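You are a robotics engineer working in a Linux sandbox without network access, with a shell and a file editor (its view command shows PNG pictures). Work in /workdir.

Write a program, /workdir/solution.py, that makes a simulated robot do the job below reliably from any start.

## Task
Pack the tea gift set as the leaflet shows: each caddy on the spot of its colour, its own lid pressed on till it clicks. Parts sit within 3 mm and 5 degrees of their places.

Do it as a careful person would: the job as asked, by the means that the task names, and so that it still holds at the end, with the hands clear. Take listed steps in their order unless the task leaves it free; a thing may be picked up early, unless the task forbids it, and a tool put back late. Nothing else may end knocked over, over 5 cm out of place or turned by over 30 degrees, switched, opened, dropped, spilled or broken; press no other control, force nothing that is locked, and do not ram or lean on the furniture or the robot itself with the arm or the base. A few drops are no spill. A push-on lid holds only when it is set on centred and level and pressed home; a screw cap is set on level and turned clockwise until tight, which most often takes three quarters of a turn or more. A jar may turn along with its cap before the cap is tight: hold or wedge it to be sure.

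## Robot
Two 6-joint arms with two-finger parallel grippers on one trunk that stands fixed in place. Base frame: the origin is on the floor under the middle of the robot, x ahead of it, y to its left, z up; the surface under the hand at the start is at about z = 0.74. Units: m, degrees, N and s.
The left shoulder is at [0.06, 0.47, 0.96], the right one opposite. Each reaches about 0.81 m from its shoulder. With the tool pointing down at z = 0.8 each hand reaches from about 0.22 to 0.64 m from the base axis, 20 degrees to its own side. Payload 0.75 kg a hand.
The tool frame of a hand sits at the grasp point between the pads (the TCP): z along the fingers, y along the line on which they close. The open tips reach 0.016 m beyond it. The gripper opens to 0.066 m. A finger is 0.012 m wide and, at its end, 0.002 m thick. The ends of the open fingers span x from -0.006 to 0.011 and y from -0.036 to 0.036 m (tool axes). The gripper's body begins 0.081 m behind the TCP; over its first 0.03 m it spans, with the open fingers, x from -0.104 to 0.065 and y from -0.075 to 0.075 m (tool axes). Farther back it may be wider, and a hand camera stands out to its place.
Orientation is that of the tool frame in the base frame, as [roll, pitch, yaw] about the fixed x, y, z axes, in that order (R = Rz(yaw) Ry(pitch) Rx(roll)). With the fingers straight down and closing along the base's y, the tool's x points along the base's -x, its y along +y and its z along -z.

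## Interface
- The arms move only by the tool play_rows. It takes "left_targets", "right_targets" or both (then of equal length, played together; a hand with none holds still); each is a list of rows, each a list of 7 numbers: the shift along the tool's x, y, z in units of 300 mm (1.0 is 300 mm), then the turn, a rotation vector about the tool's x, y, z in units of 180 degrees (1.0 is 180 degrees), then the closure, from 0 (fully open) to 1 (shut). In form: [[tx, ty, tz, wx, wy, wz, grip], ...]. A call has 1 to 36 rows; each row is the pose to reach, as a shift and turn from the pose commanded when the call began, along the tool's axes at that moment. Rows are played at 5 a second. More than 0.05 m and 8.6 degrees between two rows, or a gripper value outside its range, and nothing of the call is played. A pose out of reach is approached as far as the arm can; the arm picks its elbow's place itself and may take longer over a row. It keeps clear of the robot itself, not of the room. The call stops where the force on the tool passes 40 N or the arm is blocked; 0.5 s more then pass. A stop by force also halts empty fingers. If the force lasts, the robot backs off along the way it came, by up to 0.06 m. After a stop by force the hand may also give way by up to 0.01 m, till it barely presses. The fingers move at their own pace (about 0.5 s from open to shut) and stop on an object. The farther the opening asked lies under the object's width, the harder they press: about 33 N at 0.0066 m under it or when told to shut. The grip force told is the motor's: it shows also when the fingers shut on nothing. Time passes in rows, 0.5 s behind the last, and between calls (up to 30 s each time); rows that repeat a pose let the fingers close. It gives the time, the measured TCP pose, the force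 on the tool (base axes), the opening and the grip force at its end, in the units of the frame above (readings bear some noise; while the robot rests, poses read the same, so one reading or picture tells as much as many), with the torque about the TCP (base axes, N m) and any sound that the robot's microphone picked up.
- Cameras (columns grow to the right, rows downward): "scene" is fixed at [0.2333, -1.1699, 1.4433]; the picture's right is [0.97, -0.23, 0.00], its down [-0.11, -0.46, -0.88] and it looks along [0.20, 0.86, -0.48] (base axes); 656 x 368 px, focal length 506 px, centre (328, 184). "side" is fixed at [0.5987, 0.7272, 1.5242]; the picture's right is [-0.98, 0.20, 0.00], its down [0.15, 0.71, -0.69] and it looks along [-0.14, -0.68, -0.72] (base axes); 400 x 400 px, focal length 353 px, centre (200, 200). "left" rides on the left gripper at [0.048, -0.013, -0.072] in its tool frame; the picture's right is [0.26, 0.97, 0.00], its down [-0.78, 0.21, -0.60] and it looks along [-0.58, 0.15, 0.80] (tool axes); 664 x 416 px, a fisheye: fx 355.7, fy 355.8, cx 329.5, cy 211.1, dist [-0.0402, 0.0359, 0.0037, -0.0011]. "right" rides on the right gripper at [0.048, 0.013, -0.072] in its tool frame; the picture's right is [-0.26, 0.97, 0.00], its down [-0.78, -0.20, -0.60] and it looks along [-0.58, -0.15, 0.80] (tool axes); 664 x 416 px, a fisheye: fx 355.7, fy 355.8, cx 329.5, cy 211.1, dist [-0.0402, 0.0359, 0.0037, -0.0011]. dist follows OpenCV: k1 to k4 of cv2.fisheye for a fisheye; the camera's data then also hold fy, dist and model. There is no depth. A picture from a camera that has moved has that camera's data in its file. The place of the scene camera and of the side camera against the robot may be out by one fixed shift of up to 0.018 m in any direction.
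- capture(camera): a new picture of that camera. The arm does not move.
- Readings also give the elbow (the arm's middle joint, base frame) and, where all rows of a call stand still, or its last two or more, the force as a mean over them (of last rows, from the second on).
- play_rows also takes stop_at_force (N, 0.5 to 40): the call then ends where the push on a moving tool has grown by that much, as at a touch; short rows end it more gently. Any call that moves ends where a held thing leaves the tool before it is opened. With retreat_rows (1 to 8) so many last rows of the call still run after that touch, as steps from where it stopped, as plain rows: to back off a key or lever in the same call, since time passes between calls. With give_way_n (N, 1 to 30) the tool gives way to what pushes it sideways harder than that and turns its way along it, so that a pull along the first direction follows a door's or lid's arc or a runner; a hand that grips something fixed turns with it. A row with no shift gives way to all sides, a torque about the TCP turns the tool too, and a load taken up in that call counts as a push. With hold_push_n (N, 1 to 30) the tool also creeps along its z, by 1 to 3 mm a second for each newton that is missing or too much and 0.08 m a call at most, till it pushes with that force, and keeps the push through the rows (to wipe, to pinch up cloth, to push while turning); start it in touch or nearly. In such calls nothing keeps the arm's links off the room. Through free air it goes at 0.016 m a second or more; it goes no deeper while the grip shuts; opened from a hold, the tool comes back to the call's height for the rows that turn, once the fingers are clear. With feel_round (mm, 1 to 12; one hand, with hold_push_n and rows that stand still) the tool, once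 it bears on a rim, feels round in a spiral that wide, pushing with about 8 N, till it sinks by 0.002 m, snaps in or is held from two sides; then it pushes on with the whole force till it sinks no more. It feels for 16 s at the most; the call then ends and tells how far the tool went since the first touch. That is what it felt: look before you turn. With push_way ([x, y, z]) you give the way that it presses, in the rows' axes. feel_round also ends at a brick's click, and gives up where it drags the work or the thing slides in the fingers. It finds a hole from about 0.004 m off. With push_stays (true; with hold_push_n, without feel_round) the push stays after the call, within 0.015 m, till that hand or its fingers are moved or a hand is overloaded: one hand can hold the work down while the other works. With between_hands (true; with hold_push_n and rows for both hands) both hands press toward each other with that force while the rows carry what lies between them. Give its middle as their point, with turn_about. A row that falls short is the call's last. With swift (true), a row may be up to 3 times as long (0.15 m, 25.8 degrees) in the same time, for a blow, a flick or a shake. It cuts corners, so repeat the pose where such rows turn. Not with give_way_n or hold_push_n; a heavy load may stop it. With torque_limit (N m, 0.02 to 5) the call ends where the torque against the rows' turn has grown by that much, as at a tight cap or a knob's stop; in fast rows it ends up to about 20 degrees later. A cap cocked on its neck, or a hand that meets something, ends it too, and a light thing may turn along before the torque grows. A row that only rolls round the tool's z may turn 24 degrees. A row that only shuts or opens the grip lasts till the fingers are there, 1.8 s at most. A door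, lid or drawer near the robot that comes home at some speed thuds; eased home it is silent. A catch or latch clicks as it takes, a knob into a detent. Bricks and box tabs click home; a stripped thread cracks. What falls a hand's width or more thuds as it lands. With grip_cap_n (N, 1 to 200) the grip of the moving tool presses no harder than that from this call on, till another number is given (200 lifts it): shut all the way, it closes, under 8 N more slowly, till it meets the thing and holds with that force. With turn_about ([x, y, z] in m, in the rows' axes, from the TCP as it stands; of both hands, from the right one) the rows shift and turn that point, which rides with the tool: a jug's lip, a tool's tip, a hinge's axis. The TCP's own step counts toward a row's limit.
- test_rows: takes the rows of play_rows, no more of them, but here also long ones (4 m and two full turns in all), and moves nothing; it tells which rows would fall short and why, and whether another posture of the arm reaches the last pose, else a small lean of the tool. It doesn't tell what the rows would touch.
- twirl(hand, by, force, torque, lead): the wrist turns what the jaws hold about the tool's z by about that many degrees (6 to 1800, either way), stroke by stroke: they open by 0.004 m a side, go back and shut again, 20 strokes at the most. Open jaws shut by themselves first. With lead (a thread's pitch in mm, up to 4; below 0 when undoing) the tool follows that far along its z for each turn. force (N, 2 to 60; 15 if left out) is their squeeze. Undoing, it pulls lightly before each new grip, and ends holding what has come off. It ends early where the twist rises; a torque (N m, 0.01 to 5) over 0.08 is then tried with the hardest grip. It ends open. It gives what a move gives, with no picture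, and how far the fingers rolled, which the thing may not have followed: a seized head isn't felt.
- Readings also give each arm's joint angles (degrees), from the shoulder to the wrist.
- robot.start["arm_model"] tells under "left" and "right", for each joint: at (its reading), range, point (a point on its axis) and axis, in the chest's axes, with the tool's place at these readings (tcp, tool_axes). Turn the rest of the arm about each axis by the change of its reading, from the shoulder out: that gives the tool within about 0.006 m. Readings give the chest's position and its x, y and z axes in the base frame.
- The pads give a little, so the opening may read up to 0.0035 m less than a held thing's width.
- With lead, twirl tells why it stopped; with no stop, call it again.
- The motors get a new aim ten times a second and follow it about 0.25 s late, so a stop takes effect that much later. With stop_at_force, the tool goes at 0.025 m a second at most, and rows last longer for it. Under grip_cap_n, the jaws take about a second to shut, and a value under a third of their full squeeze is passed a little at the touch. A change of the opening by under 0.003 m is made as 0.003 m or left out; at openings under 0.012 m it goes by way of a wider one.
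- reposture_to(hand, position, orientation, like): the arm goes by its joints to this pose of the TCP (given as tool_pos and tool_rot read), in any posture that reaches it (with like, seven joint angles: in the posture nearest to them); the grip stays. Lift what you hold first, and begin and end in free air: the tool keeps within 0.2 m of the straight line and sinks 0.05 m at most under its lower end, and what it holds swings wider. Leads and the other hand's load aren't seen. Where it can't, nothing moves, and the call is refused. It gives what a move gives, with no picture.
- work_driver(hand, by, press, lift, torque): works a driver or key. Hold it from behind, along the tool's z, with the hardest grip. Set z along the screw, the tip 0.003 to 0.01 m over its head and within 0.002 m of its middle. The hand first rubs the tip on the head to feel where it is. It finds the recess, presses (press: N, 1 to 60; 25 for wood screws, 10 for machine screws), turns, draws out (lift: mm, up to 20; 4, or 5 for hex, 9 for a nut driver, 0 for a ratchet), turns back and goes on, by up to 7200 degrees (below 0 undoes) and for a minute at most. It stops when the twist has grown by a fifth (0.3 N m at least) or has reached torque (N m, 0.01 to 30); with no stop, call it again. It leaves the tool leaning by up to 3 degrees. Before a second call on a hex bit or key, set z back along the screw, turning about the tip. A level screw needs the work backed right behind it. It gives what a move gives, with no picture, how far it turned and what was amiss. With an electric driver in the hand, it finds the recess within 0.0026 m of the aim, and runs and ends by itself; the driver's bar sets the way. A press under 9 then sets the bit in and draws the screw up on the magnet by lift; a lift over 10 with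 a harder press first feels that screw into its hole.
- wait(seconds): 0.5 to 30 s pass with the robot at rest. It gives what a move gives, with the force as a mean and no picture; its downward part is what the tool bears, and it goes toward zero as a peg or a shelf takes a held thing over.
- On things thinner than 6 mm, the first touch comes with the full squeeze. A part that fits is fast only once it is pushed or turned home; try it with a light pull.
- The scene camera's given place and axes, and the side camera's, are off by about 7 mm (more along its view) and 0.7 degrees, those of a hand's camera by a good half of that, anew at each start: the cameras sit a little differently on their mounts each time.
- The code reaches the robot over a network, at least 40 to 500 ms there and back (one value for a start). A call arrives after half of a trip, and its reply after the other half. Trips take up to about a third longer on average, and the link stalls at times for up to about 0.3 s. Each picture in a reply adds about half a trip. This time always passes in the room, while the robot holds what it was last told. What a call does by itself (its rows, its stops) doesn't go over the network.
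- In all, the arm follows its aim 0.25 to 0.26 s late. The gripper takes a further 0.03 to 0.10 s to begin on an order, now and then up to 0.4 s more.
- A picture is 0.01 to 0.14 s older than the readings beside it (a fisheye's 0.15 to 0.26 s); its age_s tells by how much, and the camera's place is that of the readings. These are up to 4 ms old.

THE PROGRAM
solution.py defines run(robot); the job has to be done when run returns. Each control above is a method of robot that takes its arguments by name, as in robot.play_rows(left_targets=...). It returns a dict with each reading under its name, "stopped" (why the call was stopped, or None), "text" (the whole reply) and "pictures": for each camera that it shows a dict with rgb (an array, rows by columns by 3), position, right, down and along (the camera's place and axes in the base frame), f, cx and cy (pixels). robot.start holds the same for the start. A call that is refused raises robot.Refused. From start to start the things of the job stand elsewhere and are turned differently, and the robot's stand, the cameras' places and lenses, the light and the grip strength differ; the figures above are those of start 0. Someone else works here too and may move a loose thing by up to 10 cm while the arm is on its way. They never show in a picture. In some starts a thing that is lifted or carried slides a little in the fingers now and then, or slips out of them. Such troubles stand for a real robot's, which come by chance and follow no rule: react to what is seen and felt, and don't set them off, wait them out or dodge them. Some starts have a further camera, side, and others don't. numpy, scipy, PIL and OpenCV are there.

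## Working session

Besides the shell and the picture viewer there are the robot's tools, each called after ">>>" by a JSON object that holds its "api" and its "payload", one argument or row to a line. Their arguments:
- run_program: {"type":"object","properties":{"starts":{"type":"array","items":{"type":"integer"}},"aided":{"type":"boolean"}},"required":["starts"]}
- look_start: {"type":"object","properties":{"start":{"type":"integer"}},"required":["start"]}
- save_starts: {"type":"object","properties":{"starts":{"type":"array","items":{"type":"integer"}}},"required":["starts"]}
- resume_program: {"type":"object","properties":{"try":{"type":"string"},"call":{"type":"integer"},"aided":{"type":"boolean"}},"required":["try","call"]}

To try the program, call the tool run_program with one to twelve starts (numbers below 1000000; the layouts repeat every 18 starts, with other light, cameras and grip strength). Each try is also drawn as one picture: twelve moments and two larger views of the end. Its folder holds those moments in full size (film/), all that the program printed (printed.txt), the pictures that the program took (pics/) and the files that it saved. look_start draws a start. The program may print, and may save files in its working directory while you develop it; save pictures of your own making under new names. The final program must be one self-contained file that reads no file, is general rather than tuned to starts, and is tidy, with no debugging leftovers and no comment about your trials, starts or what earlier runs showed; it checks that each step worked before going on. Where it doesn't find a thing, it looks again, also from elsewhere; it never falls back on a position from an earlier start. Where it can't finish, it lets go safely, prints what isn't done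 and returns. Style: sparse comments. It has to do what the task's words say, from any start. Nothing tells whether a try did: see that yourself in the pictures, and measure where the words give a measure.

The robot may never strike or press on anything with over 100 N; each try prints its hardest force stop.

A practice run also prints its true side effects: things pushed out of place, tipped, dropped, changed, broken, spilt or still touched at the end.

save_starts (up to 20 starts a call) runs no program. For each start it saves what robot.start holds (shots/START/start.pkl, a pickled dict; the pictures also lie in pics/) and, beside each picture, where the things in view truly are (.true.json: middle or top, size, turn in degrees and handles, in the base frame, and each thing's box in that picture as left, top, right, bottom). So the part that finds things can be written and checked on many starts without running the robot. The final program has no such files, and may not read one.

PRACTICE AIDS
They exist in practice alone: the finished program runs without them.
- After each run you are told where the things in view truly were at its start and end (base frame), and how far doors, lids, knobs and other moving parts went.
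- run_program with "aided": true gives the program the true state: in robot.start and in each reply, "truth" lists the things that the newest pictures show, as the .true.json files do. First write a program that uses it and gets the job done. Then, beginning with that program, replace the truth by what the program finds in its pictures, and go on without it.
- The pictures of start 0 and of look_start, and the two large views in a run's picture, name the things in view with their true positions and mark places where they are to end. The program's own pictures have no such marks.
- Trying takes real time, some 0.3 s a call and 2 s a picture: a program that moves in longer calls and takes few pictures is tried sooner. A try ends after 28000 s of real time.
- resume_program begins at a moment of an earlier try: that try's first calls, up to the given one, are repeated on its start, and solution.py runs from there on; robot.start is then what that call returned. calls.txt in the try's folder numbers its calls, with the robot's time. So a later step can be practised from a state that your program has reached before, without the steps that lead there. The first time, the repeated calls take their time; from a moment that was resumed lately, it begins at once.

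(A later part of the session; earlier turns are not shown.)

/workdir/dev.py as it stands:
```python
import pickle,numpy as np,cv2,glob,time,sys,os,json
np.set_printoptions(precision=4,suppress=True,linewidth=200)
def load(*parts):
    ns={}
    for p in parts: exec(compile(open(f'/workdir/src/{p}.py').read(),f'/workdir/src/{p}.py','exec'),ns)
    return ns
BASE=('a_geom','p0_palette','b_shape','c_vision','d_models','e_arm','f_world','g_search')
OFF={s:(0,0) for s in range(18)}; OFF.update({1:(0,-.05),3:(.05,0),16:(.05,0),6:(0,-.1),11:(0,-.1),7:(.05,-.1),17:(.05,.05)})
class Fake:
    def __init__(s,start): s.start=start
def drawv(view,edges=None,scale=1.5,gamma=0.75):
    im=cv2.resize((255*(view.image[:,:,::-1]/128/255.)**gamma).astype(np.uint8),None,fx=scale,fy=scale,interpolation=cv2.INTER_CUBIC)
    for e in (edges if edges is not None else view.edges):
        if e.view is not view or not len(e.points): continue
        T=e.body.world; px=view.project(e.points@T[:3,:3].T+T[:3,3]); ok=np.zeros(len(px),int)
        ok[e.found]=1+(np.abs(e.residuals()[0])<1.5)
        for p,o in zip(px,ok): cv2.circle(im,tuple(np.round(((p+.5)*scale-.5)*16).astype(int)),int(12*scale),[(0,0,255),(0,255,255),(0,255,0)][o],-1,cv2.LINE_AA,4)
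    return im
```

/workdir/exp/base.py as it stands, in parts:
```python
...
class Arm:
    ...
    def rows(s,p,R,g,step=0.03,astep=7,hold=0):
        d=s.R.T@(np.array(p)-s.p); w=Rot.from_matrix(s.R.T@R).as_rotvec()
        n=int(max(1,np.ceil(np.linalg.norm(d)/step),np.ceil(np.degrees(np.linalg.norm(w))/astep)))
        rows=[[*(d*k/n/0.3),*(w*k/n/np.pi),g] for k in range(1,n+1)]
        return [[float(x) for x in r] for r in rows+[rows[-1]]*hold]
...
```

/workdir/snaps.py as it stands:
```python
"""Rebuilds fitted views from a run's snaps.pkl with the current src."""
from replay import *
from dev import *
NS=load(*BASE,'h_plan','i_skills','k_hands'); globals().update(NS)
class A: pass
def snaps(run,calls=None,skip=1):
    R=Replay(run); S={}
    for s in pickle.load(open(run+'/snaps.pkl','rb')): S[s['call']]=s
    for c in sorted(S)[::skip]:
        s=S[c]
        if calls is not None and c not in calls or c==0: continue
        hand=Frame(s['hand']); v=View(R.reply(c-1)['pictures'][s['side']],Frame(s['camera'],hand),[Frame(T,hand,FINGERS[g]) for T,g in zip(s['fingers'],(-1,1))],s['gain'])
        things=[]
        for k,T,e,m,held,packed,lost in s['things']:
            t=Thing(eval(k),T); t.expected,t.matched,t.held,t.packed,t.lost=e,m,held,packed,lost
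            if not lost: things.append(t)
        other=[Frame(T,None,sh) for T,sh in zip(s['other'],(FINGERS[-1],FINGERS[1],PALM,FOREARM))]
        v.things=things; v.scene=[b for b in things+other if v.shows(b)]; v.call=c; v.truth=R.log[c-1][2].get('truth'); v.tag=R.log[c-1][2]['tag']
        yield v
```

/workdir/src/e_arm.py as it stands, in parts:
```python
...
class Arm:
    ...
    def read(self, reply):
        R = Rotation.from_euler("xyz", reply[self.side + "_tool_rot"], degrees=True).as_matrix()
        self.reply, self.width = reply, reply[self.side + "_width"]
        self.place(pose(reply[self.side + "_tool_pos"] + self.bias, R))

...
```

View /workdir/v/r.png

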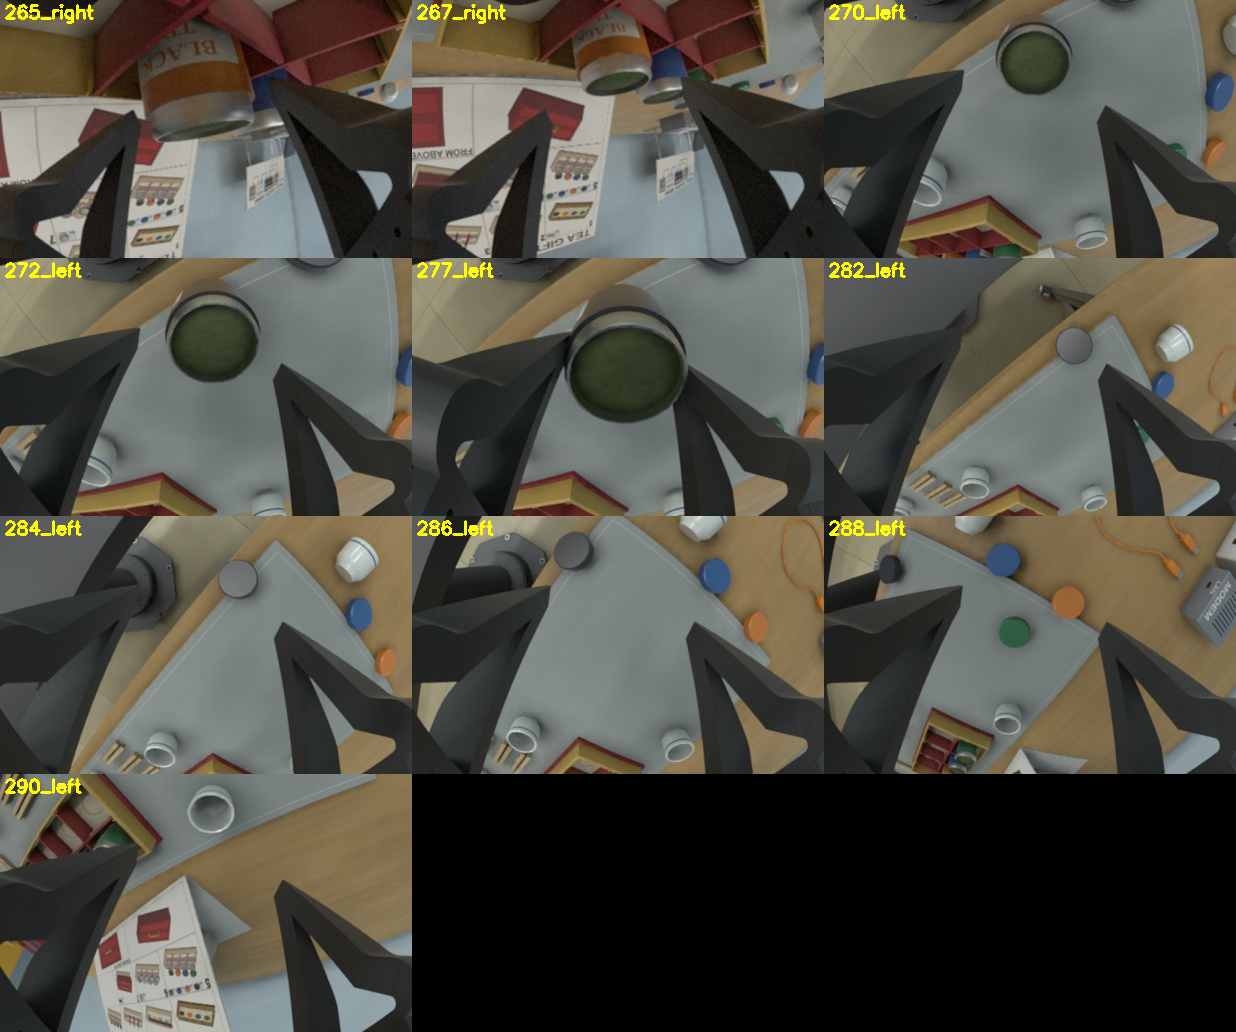

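```bash
cd /workdir && export OMP_NUM_THREADS=1 && cat t78.py; grep -l "left the tool\|slipped out" runs/0{2,3}*/dev.txt | wc -l; ls -d runs/0{2,3}* | wc -l
```

```text
"""natural slips: where and outcome"""
import pickle,glob,os,re,numpy as np
n=0;rows=[]
for run in sorted(glob.glob('runs/0*_start*')):
    st=int(run.split('start')[1])
    if not os.path.exists(run+'/calls.pkl') or not os.path.exists(run+'/dev.txt'): continue
    D=open(run+'/dev.txt').read().split('\n')
    if any('DROP' in l for l in D) or 900<=st<2000 or 4000<=st<5000: continue
    s,L=pickle.load(open(run+'/calls.pkl','rb'))
    if len(L)<350: continue
    n+=1
    for i,(nm,k,r) in enumerate(L):
        if r.get('stopped') and 'left the tool' in r['stopped']:
            side='left' if 'left hand' in r['stopped'] else 'right'
            pick=[l for l in D if ' PICK ' in l and int(l[1:].split()[0])<=i][-1]
            j=max(j for j in range(i) if L[j][2].get('tag',())[-1:]==('jaws',) and side+'_targets' in L[j][1]) if 'tag' in r else i
            p0=np.array(L[j][2][side+'_tool_pos']); p=np.array(r[side+'_tool_pos'])
            f=[l for l in D if ' FOUND ' in l and int(l[1:].split()[0])>i][:1]
            print(run[5:],i+1,' '.join(pick.split('PICK')[1].split()[:2]),r.get('tag',())[-1:],'rise',round((p[2]-p0[2])*1e3),'away',round(np.linalg.norm(p[:2]-p0[:2])*1e3),'t',round(r['time']-L[j][2]['time'],1),r.get('heard'),f and f[0].split('FOUND')[1][:50])
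print(n,'runs')
37
203
```

```bash
cd /workdir && export OMP_NUM_THREADS=1 && cat > t102.py <<'EOF'
"""where dropped round things came to rest, from the hand's place at the loss"""
import pickle,glob,os,re,numpy as np
n=0
for run in sorted(glob.glob('runs/0*_start*')):
    st=int(run.split('start')[1])
    if not os.path.exists(run+'/calls.pkl') or not os.path.exists(run+'/dev.txt'): continue
    D=open(run+'/dev.txt').read().split('\n')
    if any('DROP' in l for l in D) or 900<=st<2000 or 4000<=st<5000: continue
    n+=1
    if not any('left the tool' in l for l in D): continue
    s,L=pickle.load(open(run+'/calls.pkl','rb'))
    for i,(nm,k,r) in enumerate(L):
        if r.get('stopped') and 'left the tool' in r['stopped']:
            side='left' if 'left hand' in r['stopped'] else 'right'
            pick=[l for l in D if ' PICK ' in l and int(l[1:].split()[0])<=i][-1]
            what=' '.join(pick.split('PICK')[1].split()[:2])
            if not ('cad' in what or 'cup' in what or 'lid' in what): continue
            p=np.array(r[side+'_tool_pos'])*1e3
            f=[l for l in D if ' FOUND ' in l and int(l[1:].split()[0])>i][:1]
            print(run[5:],what,'lost at',p.round(),f and f[0].split('FOUND')[1][:40])
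print(n,'runs')
EOF
timeout 550 python t102.py | head -60
```

```text
015_start28 green caddy lost at [578.  82. 856.]  [('green ca', 574, 83, 0)] missing [] 1
019_start36 cup left lost at [354. 379. 888.]  [('cup', 368, 386, 88)] missing [] 1s
023_start210 blue caddy lost at [568. 275. 869.]  [('blue cad', 555, 290, 0)] missing [] 
023_start211 blue caddy lost at [459. 235. 915.]  [] missing ['blue caddy'] 1s
023_start214 black caddy lost at [646. 457. 829.]  [('black ca', 649, 458, 12)] missing []
023_start214 cup left lost at [660. 128. 921.]  [('cup', 692, 177, 0)] missing [] 1s
023_start215 black lid lost at [367. 482. 793.]  [('black li', 198, 319, 2)] missing [] 
028_start2023 cup left lost at [570.  84. 872.]  [('cup', 580, 103, 0)] missing [] 1s
029_start2026 orange caddy lost at [422.  87. 873.]  [('orange c', 415, 93, 91)] missing [] 
030_start2031 black caddy lost at [355. 291. 832.]  [('black ca', 342, 299, 0)] missing [] 
030_start2031 cup left lost at [453. 236. 835.]  [('cup', 443, 239, 0)] missing [] 1s
030_start2032 black caddy lost at [466.   1. 924.]  [('black ca', 491, 57, 89)] missing [] 
032_start5005 orange caddy lost at [438. 142. 822.]  [('orange c', 441, 155, 0)] missing [] 
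032_start5007 black caddy lost at [385.  58. 832.]  [('black ca', 384, 59, 0)] missing [] 3
032_start5007 cup left lost at [371. 101. 815.]  [('cup', 398, 132, 0)] missing [] 2s
032_start5009 cup left lost at [483. 135. 917.]  [('cup', 473, 166, 0)] missing [] 2s
032_start5012 orange caddy lost at [384. 323. 932.]  [] missing ['orange caddy'] 3s
033_start5023 green caddy lost at [485. 217. 889.]  [('green ca', 377, 235, 90)] missing []
033_start5023 cup right lost at [ 398. -159.  889.]  [('cup', 409, -190, 88)] missing [] 5s
034_start3112 green caddy lost at [633. 110. 893.]  [('green ca', 533, 178, 89)] missing []
034_start3112 black caddy lost at [427.  38. 893.]  [] missing ['black caddy'] 4s
035_start5046 cup right lost at [ 504. -141.  886.]  [('cup', 520, -157, 87)] missing [] 3s
035_start5049 cup left lost at [510. 142. 890.]  [('cup', 513, 168, 0)] missing [] 2s
035_start5049 cup right lost at [ 416. -114.  830.]  [('cup', 414, -113, 0)] missing [] 2s
035_start5053 orange caddy lost at [419. 429. 834.]  [('orange c', 406, 483, 90)] missing []
038_start5087 black caddy lost at [414. -22. 872.]  [('black ca', 441, -65, 91)] missing []
038_start5087 black caddy lost at [484.  53. 873.]  [('black ca', 418, 136, 88)] missing []
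039_start5095 cup left lost at [605. 170. 833.]  [('cup', 608, 174, 0)] missing [] 1s
145 runs
```

```bash
cd /workdir && export OMP_NUM_THREADS=1 && cat > t103.py <<'EOF'
"""peak height of round loads in carries"""
from snaps import *
np.set_printoptions(precision=0,suppress=True,linewidth=200)
H=[]
for run in sorted(glob.glob('runs/03[89]_start*')):
    s,L=pickle.load(open(run+'/calls.pkl','rb')); D=open(run+'/dev.txt').read().split('\n')
    picks=[(int(l[1:].split()[0]),l) for l in D if ' PICK ' in l]
    last={}
    for i,(nm,k,r) in enumerate(L):
        if nm=='play_rows' and 'carry' in r.get('tag',()) and r['tag'][-1]=='go' or nm=='play_rows' and 'carry' in r.get('tag',()) and 'travel' in r['tag'] and 'park' not in r['tag']:
            side='left' if 'left_targets' in k else 'right'; pick=[l for c,l in picks if c<=i][-1]
            if ('caddy' in pick or 'cup' in pick) and 'tilt 8' not in pick and side in last and 'vantage' not in r['tag']:
                p,R=last[side]; rows=np.array(k[side+'_targets']); z=(rows[:,:3]*.3@R.T)[:,2]
                H.append((z.max()*1e3,z[-1]*1e3,len(rows),p[2]*1e3,p[0]*1e3,'relay' in pick,int(run.split('start')[1]),i))
        for side in ('left','right'):
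            if side+'_tool_pos' in r: last[side]=(np.array(r[side+'_tool_pos']),Rotation.from_euler('xyz',r[side+'_tool_rot'],degrees=True).as_matrix())
H=np.array(H); print(len(H)); print('peak rise pct',np.percentile(H[:,0],[10,25,50,75,90,97,100])); print('rows',np.percentile(H[:,2],[10,50,90])); print(H[np.argsort(-H[:,0])[:16]])
EOF
timeout 550 python t103.py | head -40
```

```text
294
peak rise pct [ 0. 51. 55. 59. 62. 73. 85.]
rows [ 7. 26. 36.]
[[  85.   85.   36.  824.  554.    0. 5092.  252.]
 [  82.   79.   36.  820.  428.    1. 5084.  504.]
 [  80.    2.   32.  828.  684.    0. 5095.  181.]
 [  80.   41.   36.  826.  567.    0. 5110.  205.]
 [  79.   76.   36.  818.  526.    1. 5090.  474.]
 [  79.   -0.   32.  828.  684.    0. 5077.  185.]
 [  76.  -11.   36.  826.  646.    1. 5083.  212.]
 [  75.  -10.   36.  822.  646.    1. 5101.  261.]
 [  73.   -3.   35.  823.  572.    1. 5080.  199.]
 [  73.   12.   36.  825.  401.    1. 5087.  288.]
 [  72.    5.   36.  823.  317.    1. 5084.  216.]
 [  71.   59.   36.  832.  418.    1. 5081.  285.]
 [  71.   -7.   36.  827.  622.    1. 5076.  243.]
 [  71.   -4.   35.  820.  614.    1. 5088.  487.]
 [  70.    6.   33.  825.  686.    0. 5097.  286.]
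 [  70.   60.   36.  833.  608.    0. 5097.  224.]]
```

```bash
cd /workdir && for r in runs/040_*; do echo "$r: $(awk '$4=="reposture_to" && $1>3 {printf "%s(%ss) ", $1,$2}' $r/calls.txt) | $(cat $r/printed.txt | head -2 | cut -c1-100)"; done; cmp solution.py runs/040_start61211/solution.py && echo same
```

```text
runs/040_start61200: 360(728.5s)  | 
runs/040_start61201: 242(513.6s) 243(514.4s)  | Stopped: something has moved. Not packed: black caddy, green lid, blue lid, orange lid, black lid, c
runs/040_start61202:  | 
runs/040_start61203: 451(926.0s)  | 
runs/040_start61204:  | 
runs/040_start61205: 526(1100.7s) 529(1105.0s)  | 
runs/040_start61206: 338(694.0s) 618(1248.1s)  | 
runs/040_start61207: 93(223.6s)  | 
runs/040_start61208:  | 
runs/040_start61209:  | 
runs/040_start61210: 379(736.0s) 535(999.1s) 536(999.9s) 584(1113.0s)  | 
runs/040_start61211:  | 
same
```

>>> {"api": "run_program", "payload": {
  "starts": [61212,61213,61214,61215,61216,61217,72001,72003,72007,72009,72015,72017]
}}

```text
start 61212: the program ran to its end; ended at 1102 s after 569 calls; force stops 0; side effects: none; picture: runs/041_start61212/film.png
truly, at the start (base frame, m): long divider middle [0.485, -0.22, 0.765], turned 0.0 degrees; short divider middle [0.33, -0.02, 0.765], turned -90.0 degrees; short divider middle [0.37, -0.02, 0.765], turned -90.0 degrees; short divider middle [0.41, -0.02, 0.765], turned -90.0 degrees; green tea caddy middle [0.656, 0.356, 0.778], turned 60.0 degrees; tea cup middle [0.61, 0.45, 0.765], turned -96.0 degrees; blue tea caddy middle [0.553, 0.289, 0.778], turned 54.0 degrees; tea cup middle [0.527, 0.185, 0.773], turned -102.0 degrees; orange tea caddy middle [0.452, 0.265, 0.778], turned -33.0 degrees; tea cup middle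 [0.414, 0.173, 0.773], turned -118.0 degrees; black tea caddy middle [0.326, 0.263, 0.778], turned 17.0 degrees; tea cup middle [0.325, 0.18, 0.773], turned 154.0 degrees; case cover middle [0.536, -0.415, 0.803], turned -42.0 degrees; green caddy lid middle [0.505, 0.442, 0.753], turned 28.0 degrees; blue caddy lid middle [0.525, 0.365, 0.756], turned 90.0 degrees; orange caddy lid middle [0.421, 0.388, 0.756], turned -86.0 degrees
truly, at the end (base frame, m): long divider middle [0.538, -0.021, 0.773], turned 90.0 degrees; short divider middle [0.537, -0.087, 0.773], turned 180.0 degrees; short divider middle [0.538, 0.046, 0.773], turned 0.0 degrees; short divider middle [0.538, -0.021, 0.773], turned 180.0 degrees; green tea caddy middle [0.571, 0.078, 0.786], turned 30.0 degrees; tea cup middle [0.505, -0.119, 0.781], turned -168.0 degrees; blue tea caddy middle [0.57, 0.014, 0.786], turned -69.0 degrees; tea cup middle [0.505, 0.012, 0.781], turned -117.0 degrees; orange tea caddy middle [0.571, -0.052, 0.786], turned -63.0 degrees; tea cup middle [0.505, 0.079, 0.781], turned -150.0 degrees; black tea caddy middle [0.571, -0.119, 0.786], turned 2.0 degrees; tea cup middle [0.506, -0.053, 0.781], turned -116.0 degrees; case cover middle [0.538, -0.021, 0.811], turned 90.0 degrees; green caddy lid middle [0.571, 0.078, 0.812], turned -59.0 degrees; blue caddy lid middle [0.57, 0.014, 0.812], turned -31.0 degrees; orange caddy lid middle [0.571, -0.052, 0.812], turned -41.0 degrees

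start 61213: the program ran to its end; ended at 1119 s after 608 calls; force stops 0; side effects: none; picture: runs/041_start61213/film.png
truly, at the start (base frame, m): long divider middle [0.485, -0.22, 0.765], turned 0.0 degrees; short divider middle [0.33, -0.02, 0.765], turned -90.0 degrees; short divider middle [0.37, -0.02, 0.765], turned -90.0 degrees; short divider middle [0.41, -0.02, 0.765], turned -90.0 degrees; green tea caddy middle [0.56, 0.265, 0.778], turned 151.0 degrees; tea cup middle [0.658, 0.287, 0.773], turned 82.0 degrees; blue tea caddy middle [0.324, 0.376, 0.778], turned -159.0 degrees; tea cup middle [0.489, 0.19, 0.773], turned -92.0 degrees; orange tea caddy middle [0.413, 0.428, 0.778], turned 84.0 degrees; tea cup middle [0.41, 0.117, 0.773], turned -18.0 degrees; black tea caddy middle [0.336, 0.275, 0.778], turned -15.0 degrees; tea cup middle [0.346, 0.199, 0.773], turned -29.0 degrees; case cover middle [0.466, -0.427, 0.803], turned -59.0 degrees; green caddy lid middle [0.641, 0.181, 0.756], turned 68.0 degrees; blue caddy lid middle [0.53, 0.41, 0.756], turned -104.0 degrees; orange caddy lid middle [0.62, 0.449, 0.752], turned -151.0 degrees
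truly, at the end (base frame, m): long divider middle [0.538, -0.021, 0.773], turned 90.0 degrees; short divider middle [0.538, -0.087, 0.773], turned 180.0 degrees; short divider middle [0.538, 0.045, 0.773], turned 0.0 degrees; short divider middle [0.537, -0.022, 0.773], turned -180.0 degrees; green tea caddy middle [0.572, 0.078, 0.786], turned 120.0 degrees; tea cup middle [0.505, -0.12, 0.781], turned 37.0 degrees; blue tea caddy middle [0.571, 0.012, 0.786], turned 97.0 degrees; tea cup middle [0.506, -0.054, 0.781], turned -137.0 degrees; orange tea caddy middle [0.57, -0.053, 0.786], turned 13.0 degrees; tea cup middle [0.505, 0.012, 0.781], turned -18.0 degrees; black tea caddy middle [0.571, -0.119, 0.786], turned -59.0 degrees; tea cup middle [0.505, 0.078, 0.781], turned -30.0 degrees; case cover middle [0.537, -0.022, 0.811], turned 90.0 degrees; green caddy lid middle [0.572, 0.078, 0.812], turned 67.0 degrees; blue caddy lid middle [0.571, 0.012, 0.812], turned 121.0 degrees; orange caddy lid middle [0.57, -0.053, 0.812], turned 92.0 degrees

start 61214: the program ran to its end; ended at 1174 s after 529 calls; force stops 0; side effects: none; picture: runs/041_start61214/film.png
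truly, at the start (base frame, m): long divider middle [0.485, -0.22, 0.765], turned 0.0 degrees; short divider middle [0.33, -0.02, 0.765], turned -90.0 degrees; short divider middle [0.37, -0.02, 0.765], turned -90.0 degrees; short divider middle [0.41, -0.02, 0.765], turned -90.0 degrees; green tea caddy middle [0.641, 0.274, 0.778], turned -20.0 degrees; tea cup middle [0.53, 0.45, 0.764], turned 21.0 degrees; blue tea caddy middle [0.452, 0.21, 0.778], turned 71.0 degrees; tea cup middle [0.551, 0.18, 0.773], turned 14.0 degrees; orange tea caddy middle [0.417, 0.451, 0.774], turned 65.0 degrees; tea cup middle [0.362, 0.308, 0.773], turned 159.0 degrees; black tea caddy middle [0.368, 0.16, 0.778], turned 21.0 degrees; tea cup middle [0.454, 0.297, 0.773], turned 86.0 degrees; case cover middle [0.541, -0.379, 0.803], turned -165.0 degrees; green caddy lid middle [0.657, 0.418, 0.754], turned -88.0 degrees; blue caddy lid middle [0.538, 0.25, 0.756], turned 1.0 degrees; orange caddy lid middle [0.445, 0.365, 0.756], turned 90.0 degrees
truly, at the end (base frame, m): long divider middle [0.538, -0.02, 0.773], turned 90.0 degrees; short divider middle [0.538, -0.086, 0.773], turned -180.0 degrees; short divider middle [0.538, 0.046, 0.773], turned 1.0 degrees; short divider middle [0.538, -0.02, 0.773], turned 180.0 degrees; green tea caddy middle [0.571, 0.079, 0.786], turned -49.0 degrees; tea cup middle [0.506, -0.119, 0.781], turned 51.0 degrees; blue tea caddy middle [0.57, 0.013, 0.786], turned 161.0 degrees; tea cup middle [0.506, 0.013, 0.781], turned 0.0 degrees; orange tea caddy middle [0.571, -0.052, 0.786], turned -8.0 degrees; tea cup middle [0.506, 0.079, 0.781], turned 145.0 degrees; black tea caddy middle [0.571, -0.119, 0.786], turned 6.0 degrees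; tea cup middle [0.506, -0.053, 0.781], turned 161.0 degrees; case cover middle [0.538, -0.02, 0.811], turned -90.0 degrees; green caddy lid middle [0.571, 0.079, 0.812], turned -133.0 degrees; blue caddy lid middle [0.57, 0.013, 0.812], turned 77.0 degrees; orange caddy lid middle [0.571, -0.052, 0.812], turned 121.0 degrees

start 61215: the program ran to its end; ended at 1117 s after 567 calls; force stops 0; side effects: none; picture: runs/041_start61215/film.png
truly, at the start (base frame, m): long divider middle [0.485, -0.22, 0.765], turned 0.0 degrees; short divider middle [0.33, -0.02, 0.765], turned -90.0 degrees; short divider middle [0.37, -0.02, 0.765], turned -90.0 degrees; short divider middle [0.41, -0.02, 0.765], turned -90.0 degrees; green tea caddy middle [0.626, 0.309, 0.778], turned 163.0 degrees; tea cup middle [0.605, 0.195, 0.773], turned -90.0 degrees; blue tea caddy middle [0.45, 0.285, 0.778], turned -174.0 degrees; tea cup middle [0.6, 0.474, 0.764], turned -10.0 degrees; orange tea caddy middle [0.309, 0.127, 0.778], turned 97.0 degrees; tea cup middle [0.445, 0.195, 0.773], turned -90.0 degrees; black tea caddy middle [0.351, 0.301, 0.778], turned -6.0 degrees; tea cup middle [0.365, 0.195, 0.773], turned -90.0 degrees; case cover middle [0.584, -0.363, 0.803], turned 176.0 degrees; green caddy lid middle [0.624, 0.392, 0.756], turned -88.0 degrees; blue caddy lid middle [0.525, 0.365, 0.756], turned 90.0 degrees; orange caddy lid middle [0.524, 0.219, 0.756], turned -157.0 degrees
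truly, at the end (base frame, m): long divider middle [0.536, -0.021, 0.773], turned 90.0 degrees; short divider middle [0.537, -0.087, 0.773], turned -180.0 degrees; short divider middle [0.536, 0.044, 0.773], turned 0.0 degrees; short divider middle [0.536, -0.021, 0.773], turned -180.0 degrees; green tea caddy middle [0.569, 0.077, 0.786], turned 134.0 degrees; tea cup middle [0.503, -0.054, 0.781], turned -105.0 degrees; blue tea caddy middle [0.57, 0.012, 0.786], turned -98.0 degrees; tea cup middle [0.504, -0.12, 0.781], turned -139.0 degrees; orange tea caddy middle [0.571, -0.054, 0.786], turned 66.0 degrees; tea cup middle [0.504, 0.011, 0.781], turned -75.0 degrees; black tea caddy middle [0.569, -0.12, 0.786], turned -51.0 degrees; tea cup middle [0.504, 0.078, 0.781], turned -90.0 degrees; case cover middle [0.536, -0.022, 0.811], turned -90.0 degrees; green caddy lid middle [0.569, 0.077, 0.812], turned -117.0 degrees; blue caddy lid middle [0.57, 0.012, 0.812], turned 149.0 degrees; orange caddy lid middle [0.571, -0.054, 0.812], turned -84.0 degrees

start 61216: the program ran to its end; ended at 1280 s after 646 calls; force stops 0; side effects: none; picture: runs/041_start61216/film.png
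truly, at the start (base frame, m): long divider middle [0.535, -0.22, 0.765], turned 0.0 degrees; short divider middle [0.38, -0.02, 0.765], turned -90.0 degrees; short divider middle [0.42, -0.02, 0.765], turned -90.0 degrees; short divider middle [0.46, -0.02, 0.765], turned -90.0 degrees; green tea caddy middle [0.688, 0.271, 0.778], turned -74.0 degrees; tea cup middle [0.575, 0.317, 0.773], turned -65.0 degrees; blue tea caddy middle [0.554, 0.446, 0.774], turned -139.0 degrees; tea cup middle [0.693, 0.166, 0.773], turned 19.0 degrees; orange tea caddy middle [0.486, 0.205, 0.778], turned -95.0 degrees; tea cup middle [0.407, 0.123, 0.773], turned 32.0 degrees; black tea caddy middle [0.641, 0.448, 0.774], turned 34.0 degrees; tea cup middle [0.399, 0.243, 0.773], turned -140.0 degrees; case cover middle [0.538, -0.4, 0.803], turned 172.0 degrees; green caddy lid middle [0.655, 0.365, 0.756], turned 90.0 degrees; blue caddy lid middle [0.383, 0.435, 0.755], turned 96.0 degrees; orange caddy lid middle [0.493, 0.335, 0.756], turned 128.0 degrees
truly, at the end (base frame, m): long divider middle [0.59, -0.02, 0.773], turned 90.0 degrees; short divider middle [0.59, -0.086, 0.773], turned 180.0 degrees; short divider middle [0.59, 0.046, 0.773], turned 0.0 degrees; short divider middle [0.59, -0.02, 0.773], turned 180.0 degrees; green tea caddy middle [0.624, 0.078, 0.786], turned 177.0 degrees; tea cup middle [0.558, -0.119, 0.781], turned -110.0 degrees; blue tea caddy middle [0.623, 0.013, 0.786], turned 72.0 degrees; tea cup middle [0.558, -0.053, 0.781], turned 4.0 degrees; orange tea caddy middle [0.623, -0.052, 0.786], turned -124.0 degrees; tea cup middle [0.557, 0.014, 0.781], turned 2.0 degrees; black tea caddy middle [0.623, -0.118, 0.786], turned -40.0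 degrees; tea cup middle [0.558, 0.078, 0.781], turned -124.0 degrees; case cover middle [0.59, -0.021, 0.811], turned -90.0 degrees; green caddy lid middle [0.624, 0.078, 0.812], turned 106.0 degrees; blue caddy lid middle [0.623, 0.013, 0.812], turned -39.0 degrees; orange caddy lid middle [0.623, -0.052, 0.812], turned 68.0 degrees

start 61217: the program ran to its end; ended at 1338 s after 592 calls; force stops 0; side effects: none; picture: runs/041_start61217/film.png
truly, at the start (base frame, m): long divider middle [0.535, -0.17, 0.765], turned 0.0 degrees; short divider middle [0.38, 0.03, 0.765], turned -90.0 degrees; short divider middle [0.42, 0.03, 0.765], turned -90.0 degrees; short divider middle [0.46, 0.03, 0.765], turned -90.0 degrees; green tea caddy middle [0.535, 0.245, 0.778], turned -110.0 degrees; tea cup middle [0.669, 0.286, 0.773], turned -15.0 degrees; blue tea caddy middle [0.575, 0.33, 0.778], turned -90.0 degrees; tea cup middle [0.368, 0.166, 0.773], turned 103.0 degrees; orange tea caddy middle [0.483, 0.323, 0.778], turned -162.0 degrees; tea cup middle [0.471, 0.532, 0.764], turned 179.0 degrees; black tea caddy middle [0.363, 0.356, 0.778], turned 161.0 degrees; tea cup middle [0.415, 0.245, 0.773], turned -90.0 degrees; case cover middle [0.507, -0.379, 0.803], turned -136.0 degrees; green caddy lid middle [0.594, 0.423, 0.756], turned 71.0 degrees; blue caddy lid middle [0.696, 0.486, 0.753], turned -35.0 degrees; orange caddy lid middle [0.506, 0.405, 0.756], turned 58.0 degrees
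truly, at the end (base frame, m): long divider middle [0.588, 0.031, 0.773], turned 90.0 degrees; short divider middle [0.588, 0.097, 0.773], turned 0.0 degrees; short divider middle [0.588, -0.035, 0.773], turned -180.0 degrees; short divider middle [0.588, 0.03, 0.773], turned 0.0 degrees; green tea caddy middle [0.622, 0.13, 0.786], turned -110.0 degrees; tea cup middle [0.556, -0.068, 0.781], turned -15.0 degrees; blue tea caddy middle [0.622, 0.064, 0.786], turned -29.0 degrees; tea cup middle [0.556, -0.002, 0.781], turned -167.0 degrees; orange tea caddy middle [0.622, -0.002, 0.786], turned 94.0 degrees; tea cup middle [0.555, 0.129, 0.781], turned -46.0 degrees; black tea caddy middle [0.622, -0.069, 0.786], turned 11.0 degrees; tea cup middle [0.556, 0.064, 0.781], turned -75.0 degrees; case cover middle [0.588, 0.03, 0.811], turned -90.0 degrees; green caddy lid middle [0.622, 0.13, 0.812], turned 41.0 degrees; blue caddy lid middle [0.622, 0.064, 0.812], turned -94.0 degrees; orange caddy lid middle [0.622, -0.002, 0.812], turned -77.0 degrees

start 72001: the program ran to its end; ended at 1372 s after 557 calls; force stops 0; side effects: none; picture: runs/041_start72001/film.png
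truly, at the start (base frame, m): long divider middle [0.485, -0.27, 0.765], turned 0.0 degrees; short divider middle [0.33, -0.07, 0.765], turned -90.0 degrees; short divider middle [0.37, -0.07, 0.765], turned -90.0 degrees; short divider middle [0.41, -0.07, 0.765], turned -90.0 degrees; green tea caddy middle [0.445, 0.267, 0.778], turned 146.0 degrees; tea cup middle [0.603, 0.164, 0.773], turned 12.0 degrees; blue tea caddy middle [0.679, 0.299, 0.775], turned -165.0 degrees; tea cup middle [0.399, 0.438, 0.763], turned -15.0 degrees; orange tea caddy middle [0.441, 0.151, 0.778], turned -26.0 degrees; tea cup middle [0.381, 0.043, 0.773], turned 75.0 degrees; black tea caddy middle [0.321, 0.222, 0.778], turned -15.0 degrees; tea cup middle [0.345, -0.186, 0.773], turned 54.0 degrees; case cover middle [0.518, -0.457, 0.803], turned 172.0 degrees; green caddy lid middle [0.534, 0.313, 0.756], turned -122.0 degrees; blue caddy lid middle [0.466, 0.4, 0.752], turned -1.0 degrees; orange caddy lid middle [0.579, 0.395, 0.753], turned 111.0 degrees
truly, at the end (base frame, m): long divider middle [0.538, -0.072, 0.773], turned 90.0 degrees; short divider middle [0.537, -0.137, 0.773], turned -180.0 degrees; short divider middle [0.538, -0.071, 0.773], turned 180.0 degrees; short divider middle [0.538, -0.005, 0.773], turned 180.0 degrees; green tea caddy middle [0.572, 0.027, 0.786], turned 87.0 degrees; tea cup middle [0.505, 0.027, 0.781], turned -2.0 degrees; blue tea caddy middle [0.571, -0.037, 0.786], turned 165.0 degrees; tea cup middle [0.505, -0.171, 0.781], turned -167.0 degrees; orange tea caddy middle [0.571, -0.103, 0.786], turned -25.0 degrees; tea cup middle [0.505, -0.038, 0.781], turned 61.0 degrees; black tea caddy middle [0.572, -0.171, 0.786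], turned -16.0 degrees; tea cup middle [0.505, -0.104, 0.781], turned 54.0 degrees; case cover middle [0.537, -0.072, 0.811], turned -90.0 degrees; green caddy lid middle [0.572, 0.027, 0.812], turned 179.0 degrees; blue caddy lid middle [0.571, -0.037, 0.812], turned -135.0 degrees; orange caddy lid middle [0.571, -0.103, 0.812], turned -42.0 degrees

start 72003: the program ran to its end; ended at 1436 s after 579 calls; force stops 0; side effects: none; picture: runs/041_start72003/film.png
truly, at the start (base frame, m): long divider middle [0.535, -0.22, 0.765], turned 0.0 degrees; short divider middle [0.38, -0.02, 0.765], turned -90.0 degrees; short divider middle [0.42, -0.02, 0.765], turned -90.0 degrees; short divider middle [0.46, -0.02, 0.765], turned -90.0 degrees; green tea caddy middle [0.692, 0.453, 0.773], turned -26.0 degrees; tea cup middle [0.764, 0.34, 0.763], turned -106.0 degrees; blue tea caddy middle [0.605, 0.446, 0.774], turned -66.0 degrees; tea cup middle [0.642, 0.176, 0.773], turned 141.0 degrees; orange tea caddy middle [0.491, 0.296, 0.778], turned 14.0 degrees; tea cup middle [0.36, 0.16, 0.773], turned -115.0 degrees; black tea caddy middle [0.574, 0.275, 0.778], turned -62.0 degrees; tea cup middle [0.377, 0.263, 0.773], turned 159.0 degrees; case cover middle [0.527, -0.434, 0.803], turned -74.0 degrees; green caddy lid middle [0.657, 0.262, 0.756], turned 3.0 degrees; blue caddy lid middle [0.442, 0.107, 0.756], turned -39.0 degrees; orange caddy lid middle [0.468, 0.399, 0.756], turned 165.0 degrees
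truly, at the end (base frame, m): long divider middle [0.588, -0.02, 0.773], turned 90.0 degrees; short divider middle [0.588, -0.086, 0.773], turned 180.0 degrees; short divider middle [0.588, 0.046, 0.773], turned 0.0 degrees; short divider middle [0.588, -0.02, 0.773], turned 180.0 degrees; green tea caddy middle [0.623, 0.078, 0.786], turned -87.0 degrees; tea cup middle [0.556, -0.119, 0.781], turned 175.0 degrees; blue tea caddy middle [0.621, 0.014, 0.786], turned 159.0 degrees; tea cup middle [0.556, 0.013, 0.781], turned 126.0 degrees; orange tea caddy middle [0.621, -0.053, 0.786], turned -31.0 degrees; tea cup middle [0.556, -0.053, 0.781], turned -130.0 degrees; black tea caddy middle [0.621, -0.119, 0.786], turned -108.0 degrees; tea cup middle [0.557, 0.079, 0.781], turned 115.0 degrees; case cover middle [0.588, -0.02, 0.811], turned 90.0 degrees; green caddy lid middle [0.623, 0.078, 0.812], turned 3.0 degrees; blue caddy lid middle [0.621, 0.014, 0.812], turned -128.0 degrees; orange caddy lid middle [0.621, -0.053, 0.812], turned 105.0 degrees

start 72007: the program ran to its end; ended at 1226 s after 580 calls; force stops 0; side effects: none; picture: runs/041_start72007/film.png
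truly, at the start (base frame, m): long divider middle [0.535, -0.32, 0.765], turned 0.0 degrees; short divider middle [0.38, -0.12, 0.765], turned -90.0 degrees; short divider middle [0.42, -0.12, 0.765], turned -90.0 degrees; short divider middle [0.46, -0.12, 0.765], turned -90.0 degrees; green tea caddy middle [0.655, 0.18, 0.778], turned -90.0 degrees; tea cup middle [0.667, 0.08, 0.773], turned 178.0 degrees; blue tea caddy middle [0.646, 0.345, 0.775], turned -85.0 degrees; tea cup middle [0.575, 0.095, 0.773], turned -90.0 degrees; orange tea caddy middle [0.469, 0.016, 0.778], turned 156.0 degrees; tea cup middle [0.443, 0.108, 0.773], turned -90.0 degrees; black tea caddy middle [0.357, 0.191, 0.778], turned 90.0 degrees; tea cup middle [0.366, 0.086, 0.773], turned -36.0 degrees; case cover middle [0.587, -0.532, 0.803], turned 113.0 degrees; green caddy lid middle [0.692, 0.262, 0.756], turned -159.0 degrees; blue caddy lid middle [0.546, 0.235, 0.756], turned 58.0 degrees; orange caddy lid middle [0.471, 0.254, 0.756], turned 7.0 degrees
truly, at the end (base frame, m): long divider middle [0.589, -0.12, 0.773], turned 90.0 degrees; short divider middle [0.589, -0.186, 0.773], turned -180.0 degrees; short divider middle [0.589, -0.12, 0.773], turned 180.0 degrees; short divider middle [0.589, -0.054, 0.773], turned 180.0 degrees; green tea caddy middle [0.623, -0.022, 0.786], turned -149.0 degrees; tea cup middle [0.556, -0.086, 0.781], turned 178.0 degrees; blue tea caddy middle [0.622, -0.086, 0.786], turned -160.0 degrees; tea cup middle [0.557, -0.022, 0.781], turned -105.0 degrees; orange tea caddy middle [0.623, -0.153, 0.786], turned 156.0 degrees; tea cup middle [0.557, -0.153, 0.781], turned -105.0 degrees; black tea caddy middle [0.623, -0.218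, 0.786], turned 75.0 degrees; tea cup middle [0.556, -0.218, 0.781], turned -51.0 degrees; case cover middle [0.589, -0.119, 0.811], turned -90.0 degrees; green caddy lid middle [0.623, -0.022, 0.812], turned 158.0 degrees; blue caddy lid middle [0.622, -0.086, 0.812], turned 27.0 degrees; orange caddy lid middle [0.623, -0.153, 0.812], turned -37.0 degrees

start 72009: the program ran to its end; ended at 1130 s after 554 calls; force stops 0; side effects: none; picture: runs/041_start72009/film.png
truly, at the start (base frame, m): long divider middle [0.485, -0.22, 0.765], turned 0.0 degrees; short divider middle [0.33, -0.02, 0.765], turned -90.0 degrees; short divider middle [0.37, -0.02, 0.765], turned -90.0 degrees; short divider middle [0.41, -0.02, 0.765], turned -90.0 degrees; green tea caddy middle [0.593, 0.291, 0.778], turned 87.0 degrees; tea cup middle [0.631, 0.169, 0.773], turned -163.0 degrees; blue tea caddy middle [0.516, 0.316, 0.778], turned -173.0 degrees; tea cup middle [0.553, 0.482, 0.763], turned 3.0 degrees; orange tea caddy middle [0.366, 0.12, 0.778], turned 5.0 degrees; tea cup middle [0.507, 0.175, 0.773], turned 66.0 degrees; black tea caddy middle [0.399, 0.428, 0.778], turned 6.0 degrees; tea cup middle [0.448, 0.356, 0.773], turned 93.0 degrees; case cover middle [0.524, -0.356, 0.803], turned -20.0 degrees; green caddy lid middle [0.647, 0.381, 0.756], turned -159.0 degrees; blue caddy lid middle [0.352, 0.289, 0.756], turned 25.0 degrees; orange caddy lid middle [0.471, 0.439, 0.754], turned -164.0 degrees
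truly, at the end (base frame, m): long divider middle [0.539, -0.02, 0.773], turned 90.0 degrees; short divider middle [0.538, -0.086, 0.773], turned 180.0 degrees; short divider middle [0.539, 0.046, 0.773], turned 0.0 degrees; short divider middle [0.539, -0.02, 0.773], turned 180.0 degrees; green tea caddy middle [0.574, 0.078, 0.786], turned 58.0 degrees; tea cup middle [0.506, -0.053, 0.781], turned -178.0 degrees; blue tea caddy middle [0.572, 0.012, 0.786], turned -98.0 degrees; tea cup middle [0.506, -0.119, 0.781], turned -84.0 degrees; orange tea caddy middle [0.572, -0.053, 0.786], turned -10.0 degrees; tea cup middle [0.507, 0.013, 0.781], turned 51.0 degrees; black tea caddy middle [0.573, -0.118, 0.786], turned -53.0 degrees; tea cup middle [0.507, 0.079, 0.781], turned 62.0 degrees; case cover middle [0.54, -0.021, 0.811], turned 90.0 degrees; green caddy lid middle [0.574, 0.078, 0.812], turned 142.0 degrees; blue caddy lid middle [0.572, 0.012, 0.812], turned 86.0 degrees; orange caddy lid middle [0.572, -0.053, 0.812], turned 74.0 degrees

start 72015: the program ran to its end; ended at 1088 s after 538 calls; force stops 0; side effects: none; picture: runs/041_start72015/film.png
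truly, at the start (base frame, m): long divider middle [0.485, -0.22, 0.765], turned 0.0 degrees; short divider middle [0.33, -0.02, 0.765], turned -90.0 degrees; short divider middle [0.37, -0.02, 0.765], turned -90.0 degrees; short divider middle [0.41, -0.02, 0.765], turned -90.0 degrees; green tea caddy middle [0.626, 0.309, 0.778], turned 163.0 degrees; tea cup middle [0.605, 0.195, 0.773], turned -90.0 degrees; blue tea caddy middle [0.45, 0.285, 0.778], turned -174.0 degrees; tea cup middle [0.6, 0.474, 0.764], turned -10.0 degrees; orange tea caddy middle [0.309, 0.127, 0.778], turned 97.0 degrees; tea cup middle [0.445, 0.195, 0.773], turned -90.0 degrees; black tea caddy middle [0.351, 0.301, 0.778], turned -6.0 degrees; tea cup middle [0.365, 0.195, 0.773], turned -90.0 degrees; case cover middle [0.584, -0.363, 0.803], turned 176.0 degrees; green caddy lid middle [0.624, 0.392, 0.756], turned -88.0 degrees; blue caddy lid middle [0.525, 0.365, 0.756], turned 90.0 degrees; orange caddy lid middle [0.524, 0.219, 0.756], turned -157.0 degrees
truly, at the end (base frame, m): long divider middle [0.54, -0.02, 0.773], turned 90.0 degrees; short divider middle [0.54, -0.086, 0.773], turned -180.0 degrees; short divider middle [0.54, 0.046, 0.773], turned 0.0 degrees; short divider middle [0.54, -0.02, 0.773], turned -180.0 degrees; green tea caddy middle [0.573, 0.079, 0.786], turned 133.0 degrees; tea cup middle [0.507, -0.053, 0.781], turned -105.0 degrees; blue tea caddy middle [0.573, 0.013, 0.786], turned -98.0 degrees; tea cup middle [0.508, -0.119, 0.781], turned -87.0 degrees; orange tea caddy middle [0.573, -0.053, 0.786], turned 83.0 degrees; tea cup middle [0.507, 0.012, 0.781], turned -75.0 degrees; black tea caddy middle [0.572, -0.119, 0.786], turned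 -35.0 degrees; tea cup middle [0.507, 0.079, 0.781], turned -89.0 degrees; case cover middle [0.539, -0.021, 0.811], turned -90.0 degrees; green caddy lid middle [0.573, 0.079, 0.812], turned -119.0 degrees; blue caddy lid middle [0.573, 0.013, 0.812], turned 150.0 degrees; orange caddy lid middle [0.573, -0.053, 0.812], turned -97.0 degrees

start 72017: the program ran to its end; ended at 1434 s after 682 calls; force stops 0; side effects: none; picture: runs/041_start72017/film.png
truly, at the start (base frame, m): long divider middle [0.535, -0.17, 0.765], turned 0.0 degrees; short divider middle [0.38, 0.03, 0.765], turned -90.0 degrees; short divider middle [0.42, 0.03, 0.765], turned -90.0 degrees; short divider middle [0.46, 0.03, 0.765], turned -90.0 degrees; green tea caddy middle [0.535, 0.245, 0.778], turned -110.0 degrees; tea cup middle [0.669, 0.286, 0.773], turned -15.0 degrees; blue tea caddy middle [0.575, 0.33, 0.778], turned -90.0 degrees; tea cup middle [0.368, 0.166, 0.773], turned 103.0 degrees; orange tea caddy middle [0.483, 0.323, 0.778], turned -162.0 degrees; tea cup middle [0.471, 0.532, 0.764], turned 179.0 degrees; black tea caddy middle [0.363, 0.356, 0.778], turned 161.0 degrees; tea cup middle [0.415, 0.245, 0.773], turned -90.0 degrees; case cover middle [0.507, -0.379, 0.803], turned -136.0 degrees; green caddy lid middle [0.594, 0.423, 0.756], turned 71.0 degrees; blue caddy lid middle [0.696, 0.486, 0.753], turned -35.0 degrees; orange caddy lid middle [0.506, 0.405, 0.756], turned 58.0 degrees
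truly, at the end (base frame, m): long divider middle [0.588, 0.03, 0.773], turned 90.0 degrees; short divider middle [0.588, 0.096, 0.773], turned 0.0 degrees; short divider middle [0.587, -0.036, 0.773], turned 180.0 degrees; short divider middle [0.587, 0.03, 0.773], turned 0.0 degrees; green tea caddy middle [0.622, 0.129, 0.786], turned -110.0 degrees; tea cup middle [0.555, -0.069, 0.781], turned -45.0 degrees; blue tea caddy middle [0.62, 0.063, 0.786], turned -31.0 degrees; tea cup middle [0.556, -0.003, 0.781], turned 12.0 degrees; orange tea caddy middle [0.621, -0.003, 0.786], turned 92.0 degrees; tea cup middle [0.555, 0.129, 0.781], turned -42.0 degrees; black tea caddy middle [0.621, -0.07, 0.786], turned 11.0 degrees; tea cup middle [0.556, 0.063, 0.781], turned -80.0 degrees; case cover middle [0.587, 0.029, 0.811], turned -90.0 degrees; green caddy lid middle [0.622, 0.129, 0.812], turned 41.0 degrees; blue caddy lid middle [0.62, 0.063, 0.812], turned -96.0 degrees; orange caddy lid middle [0.621, -0.003, 0.812], turned -63.0 degrees
```

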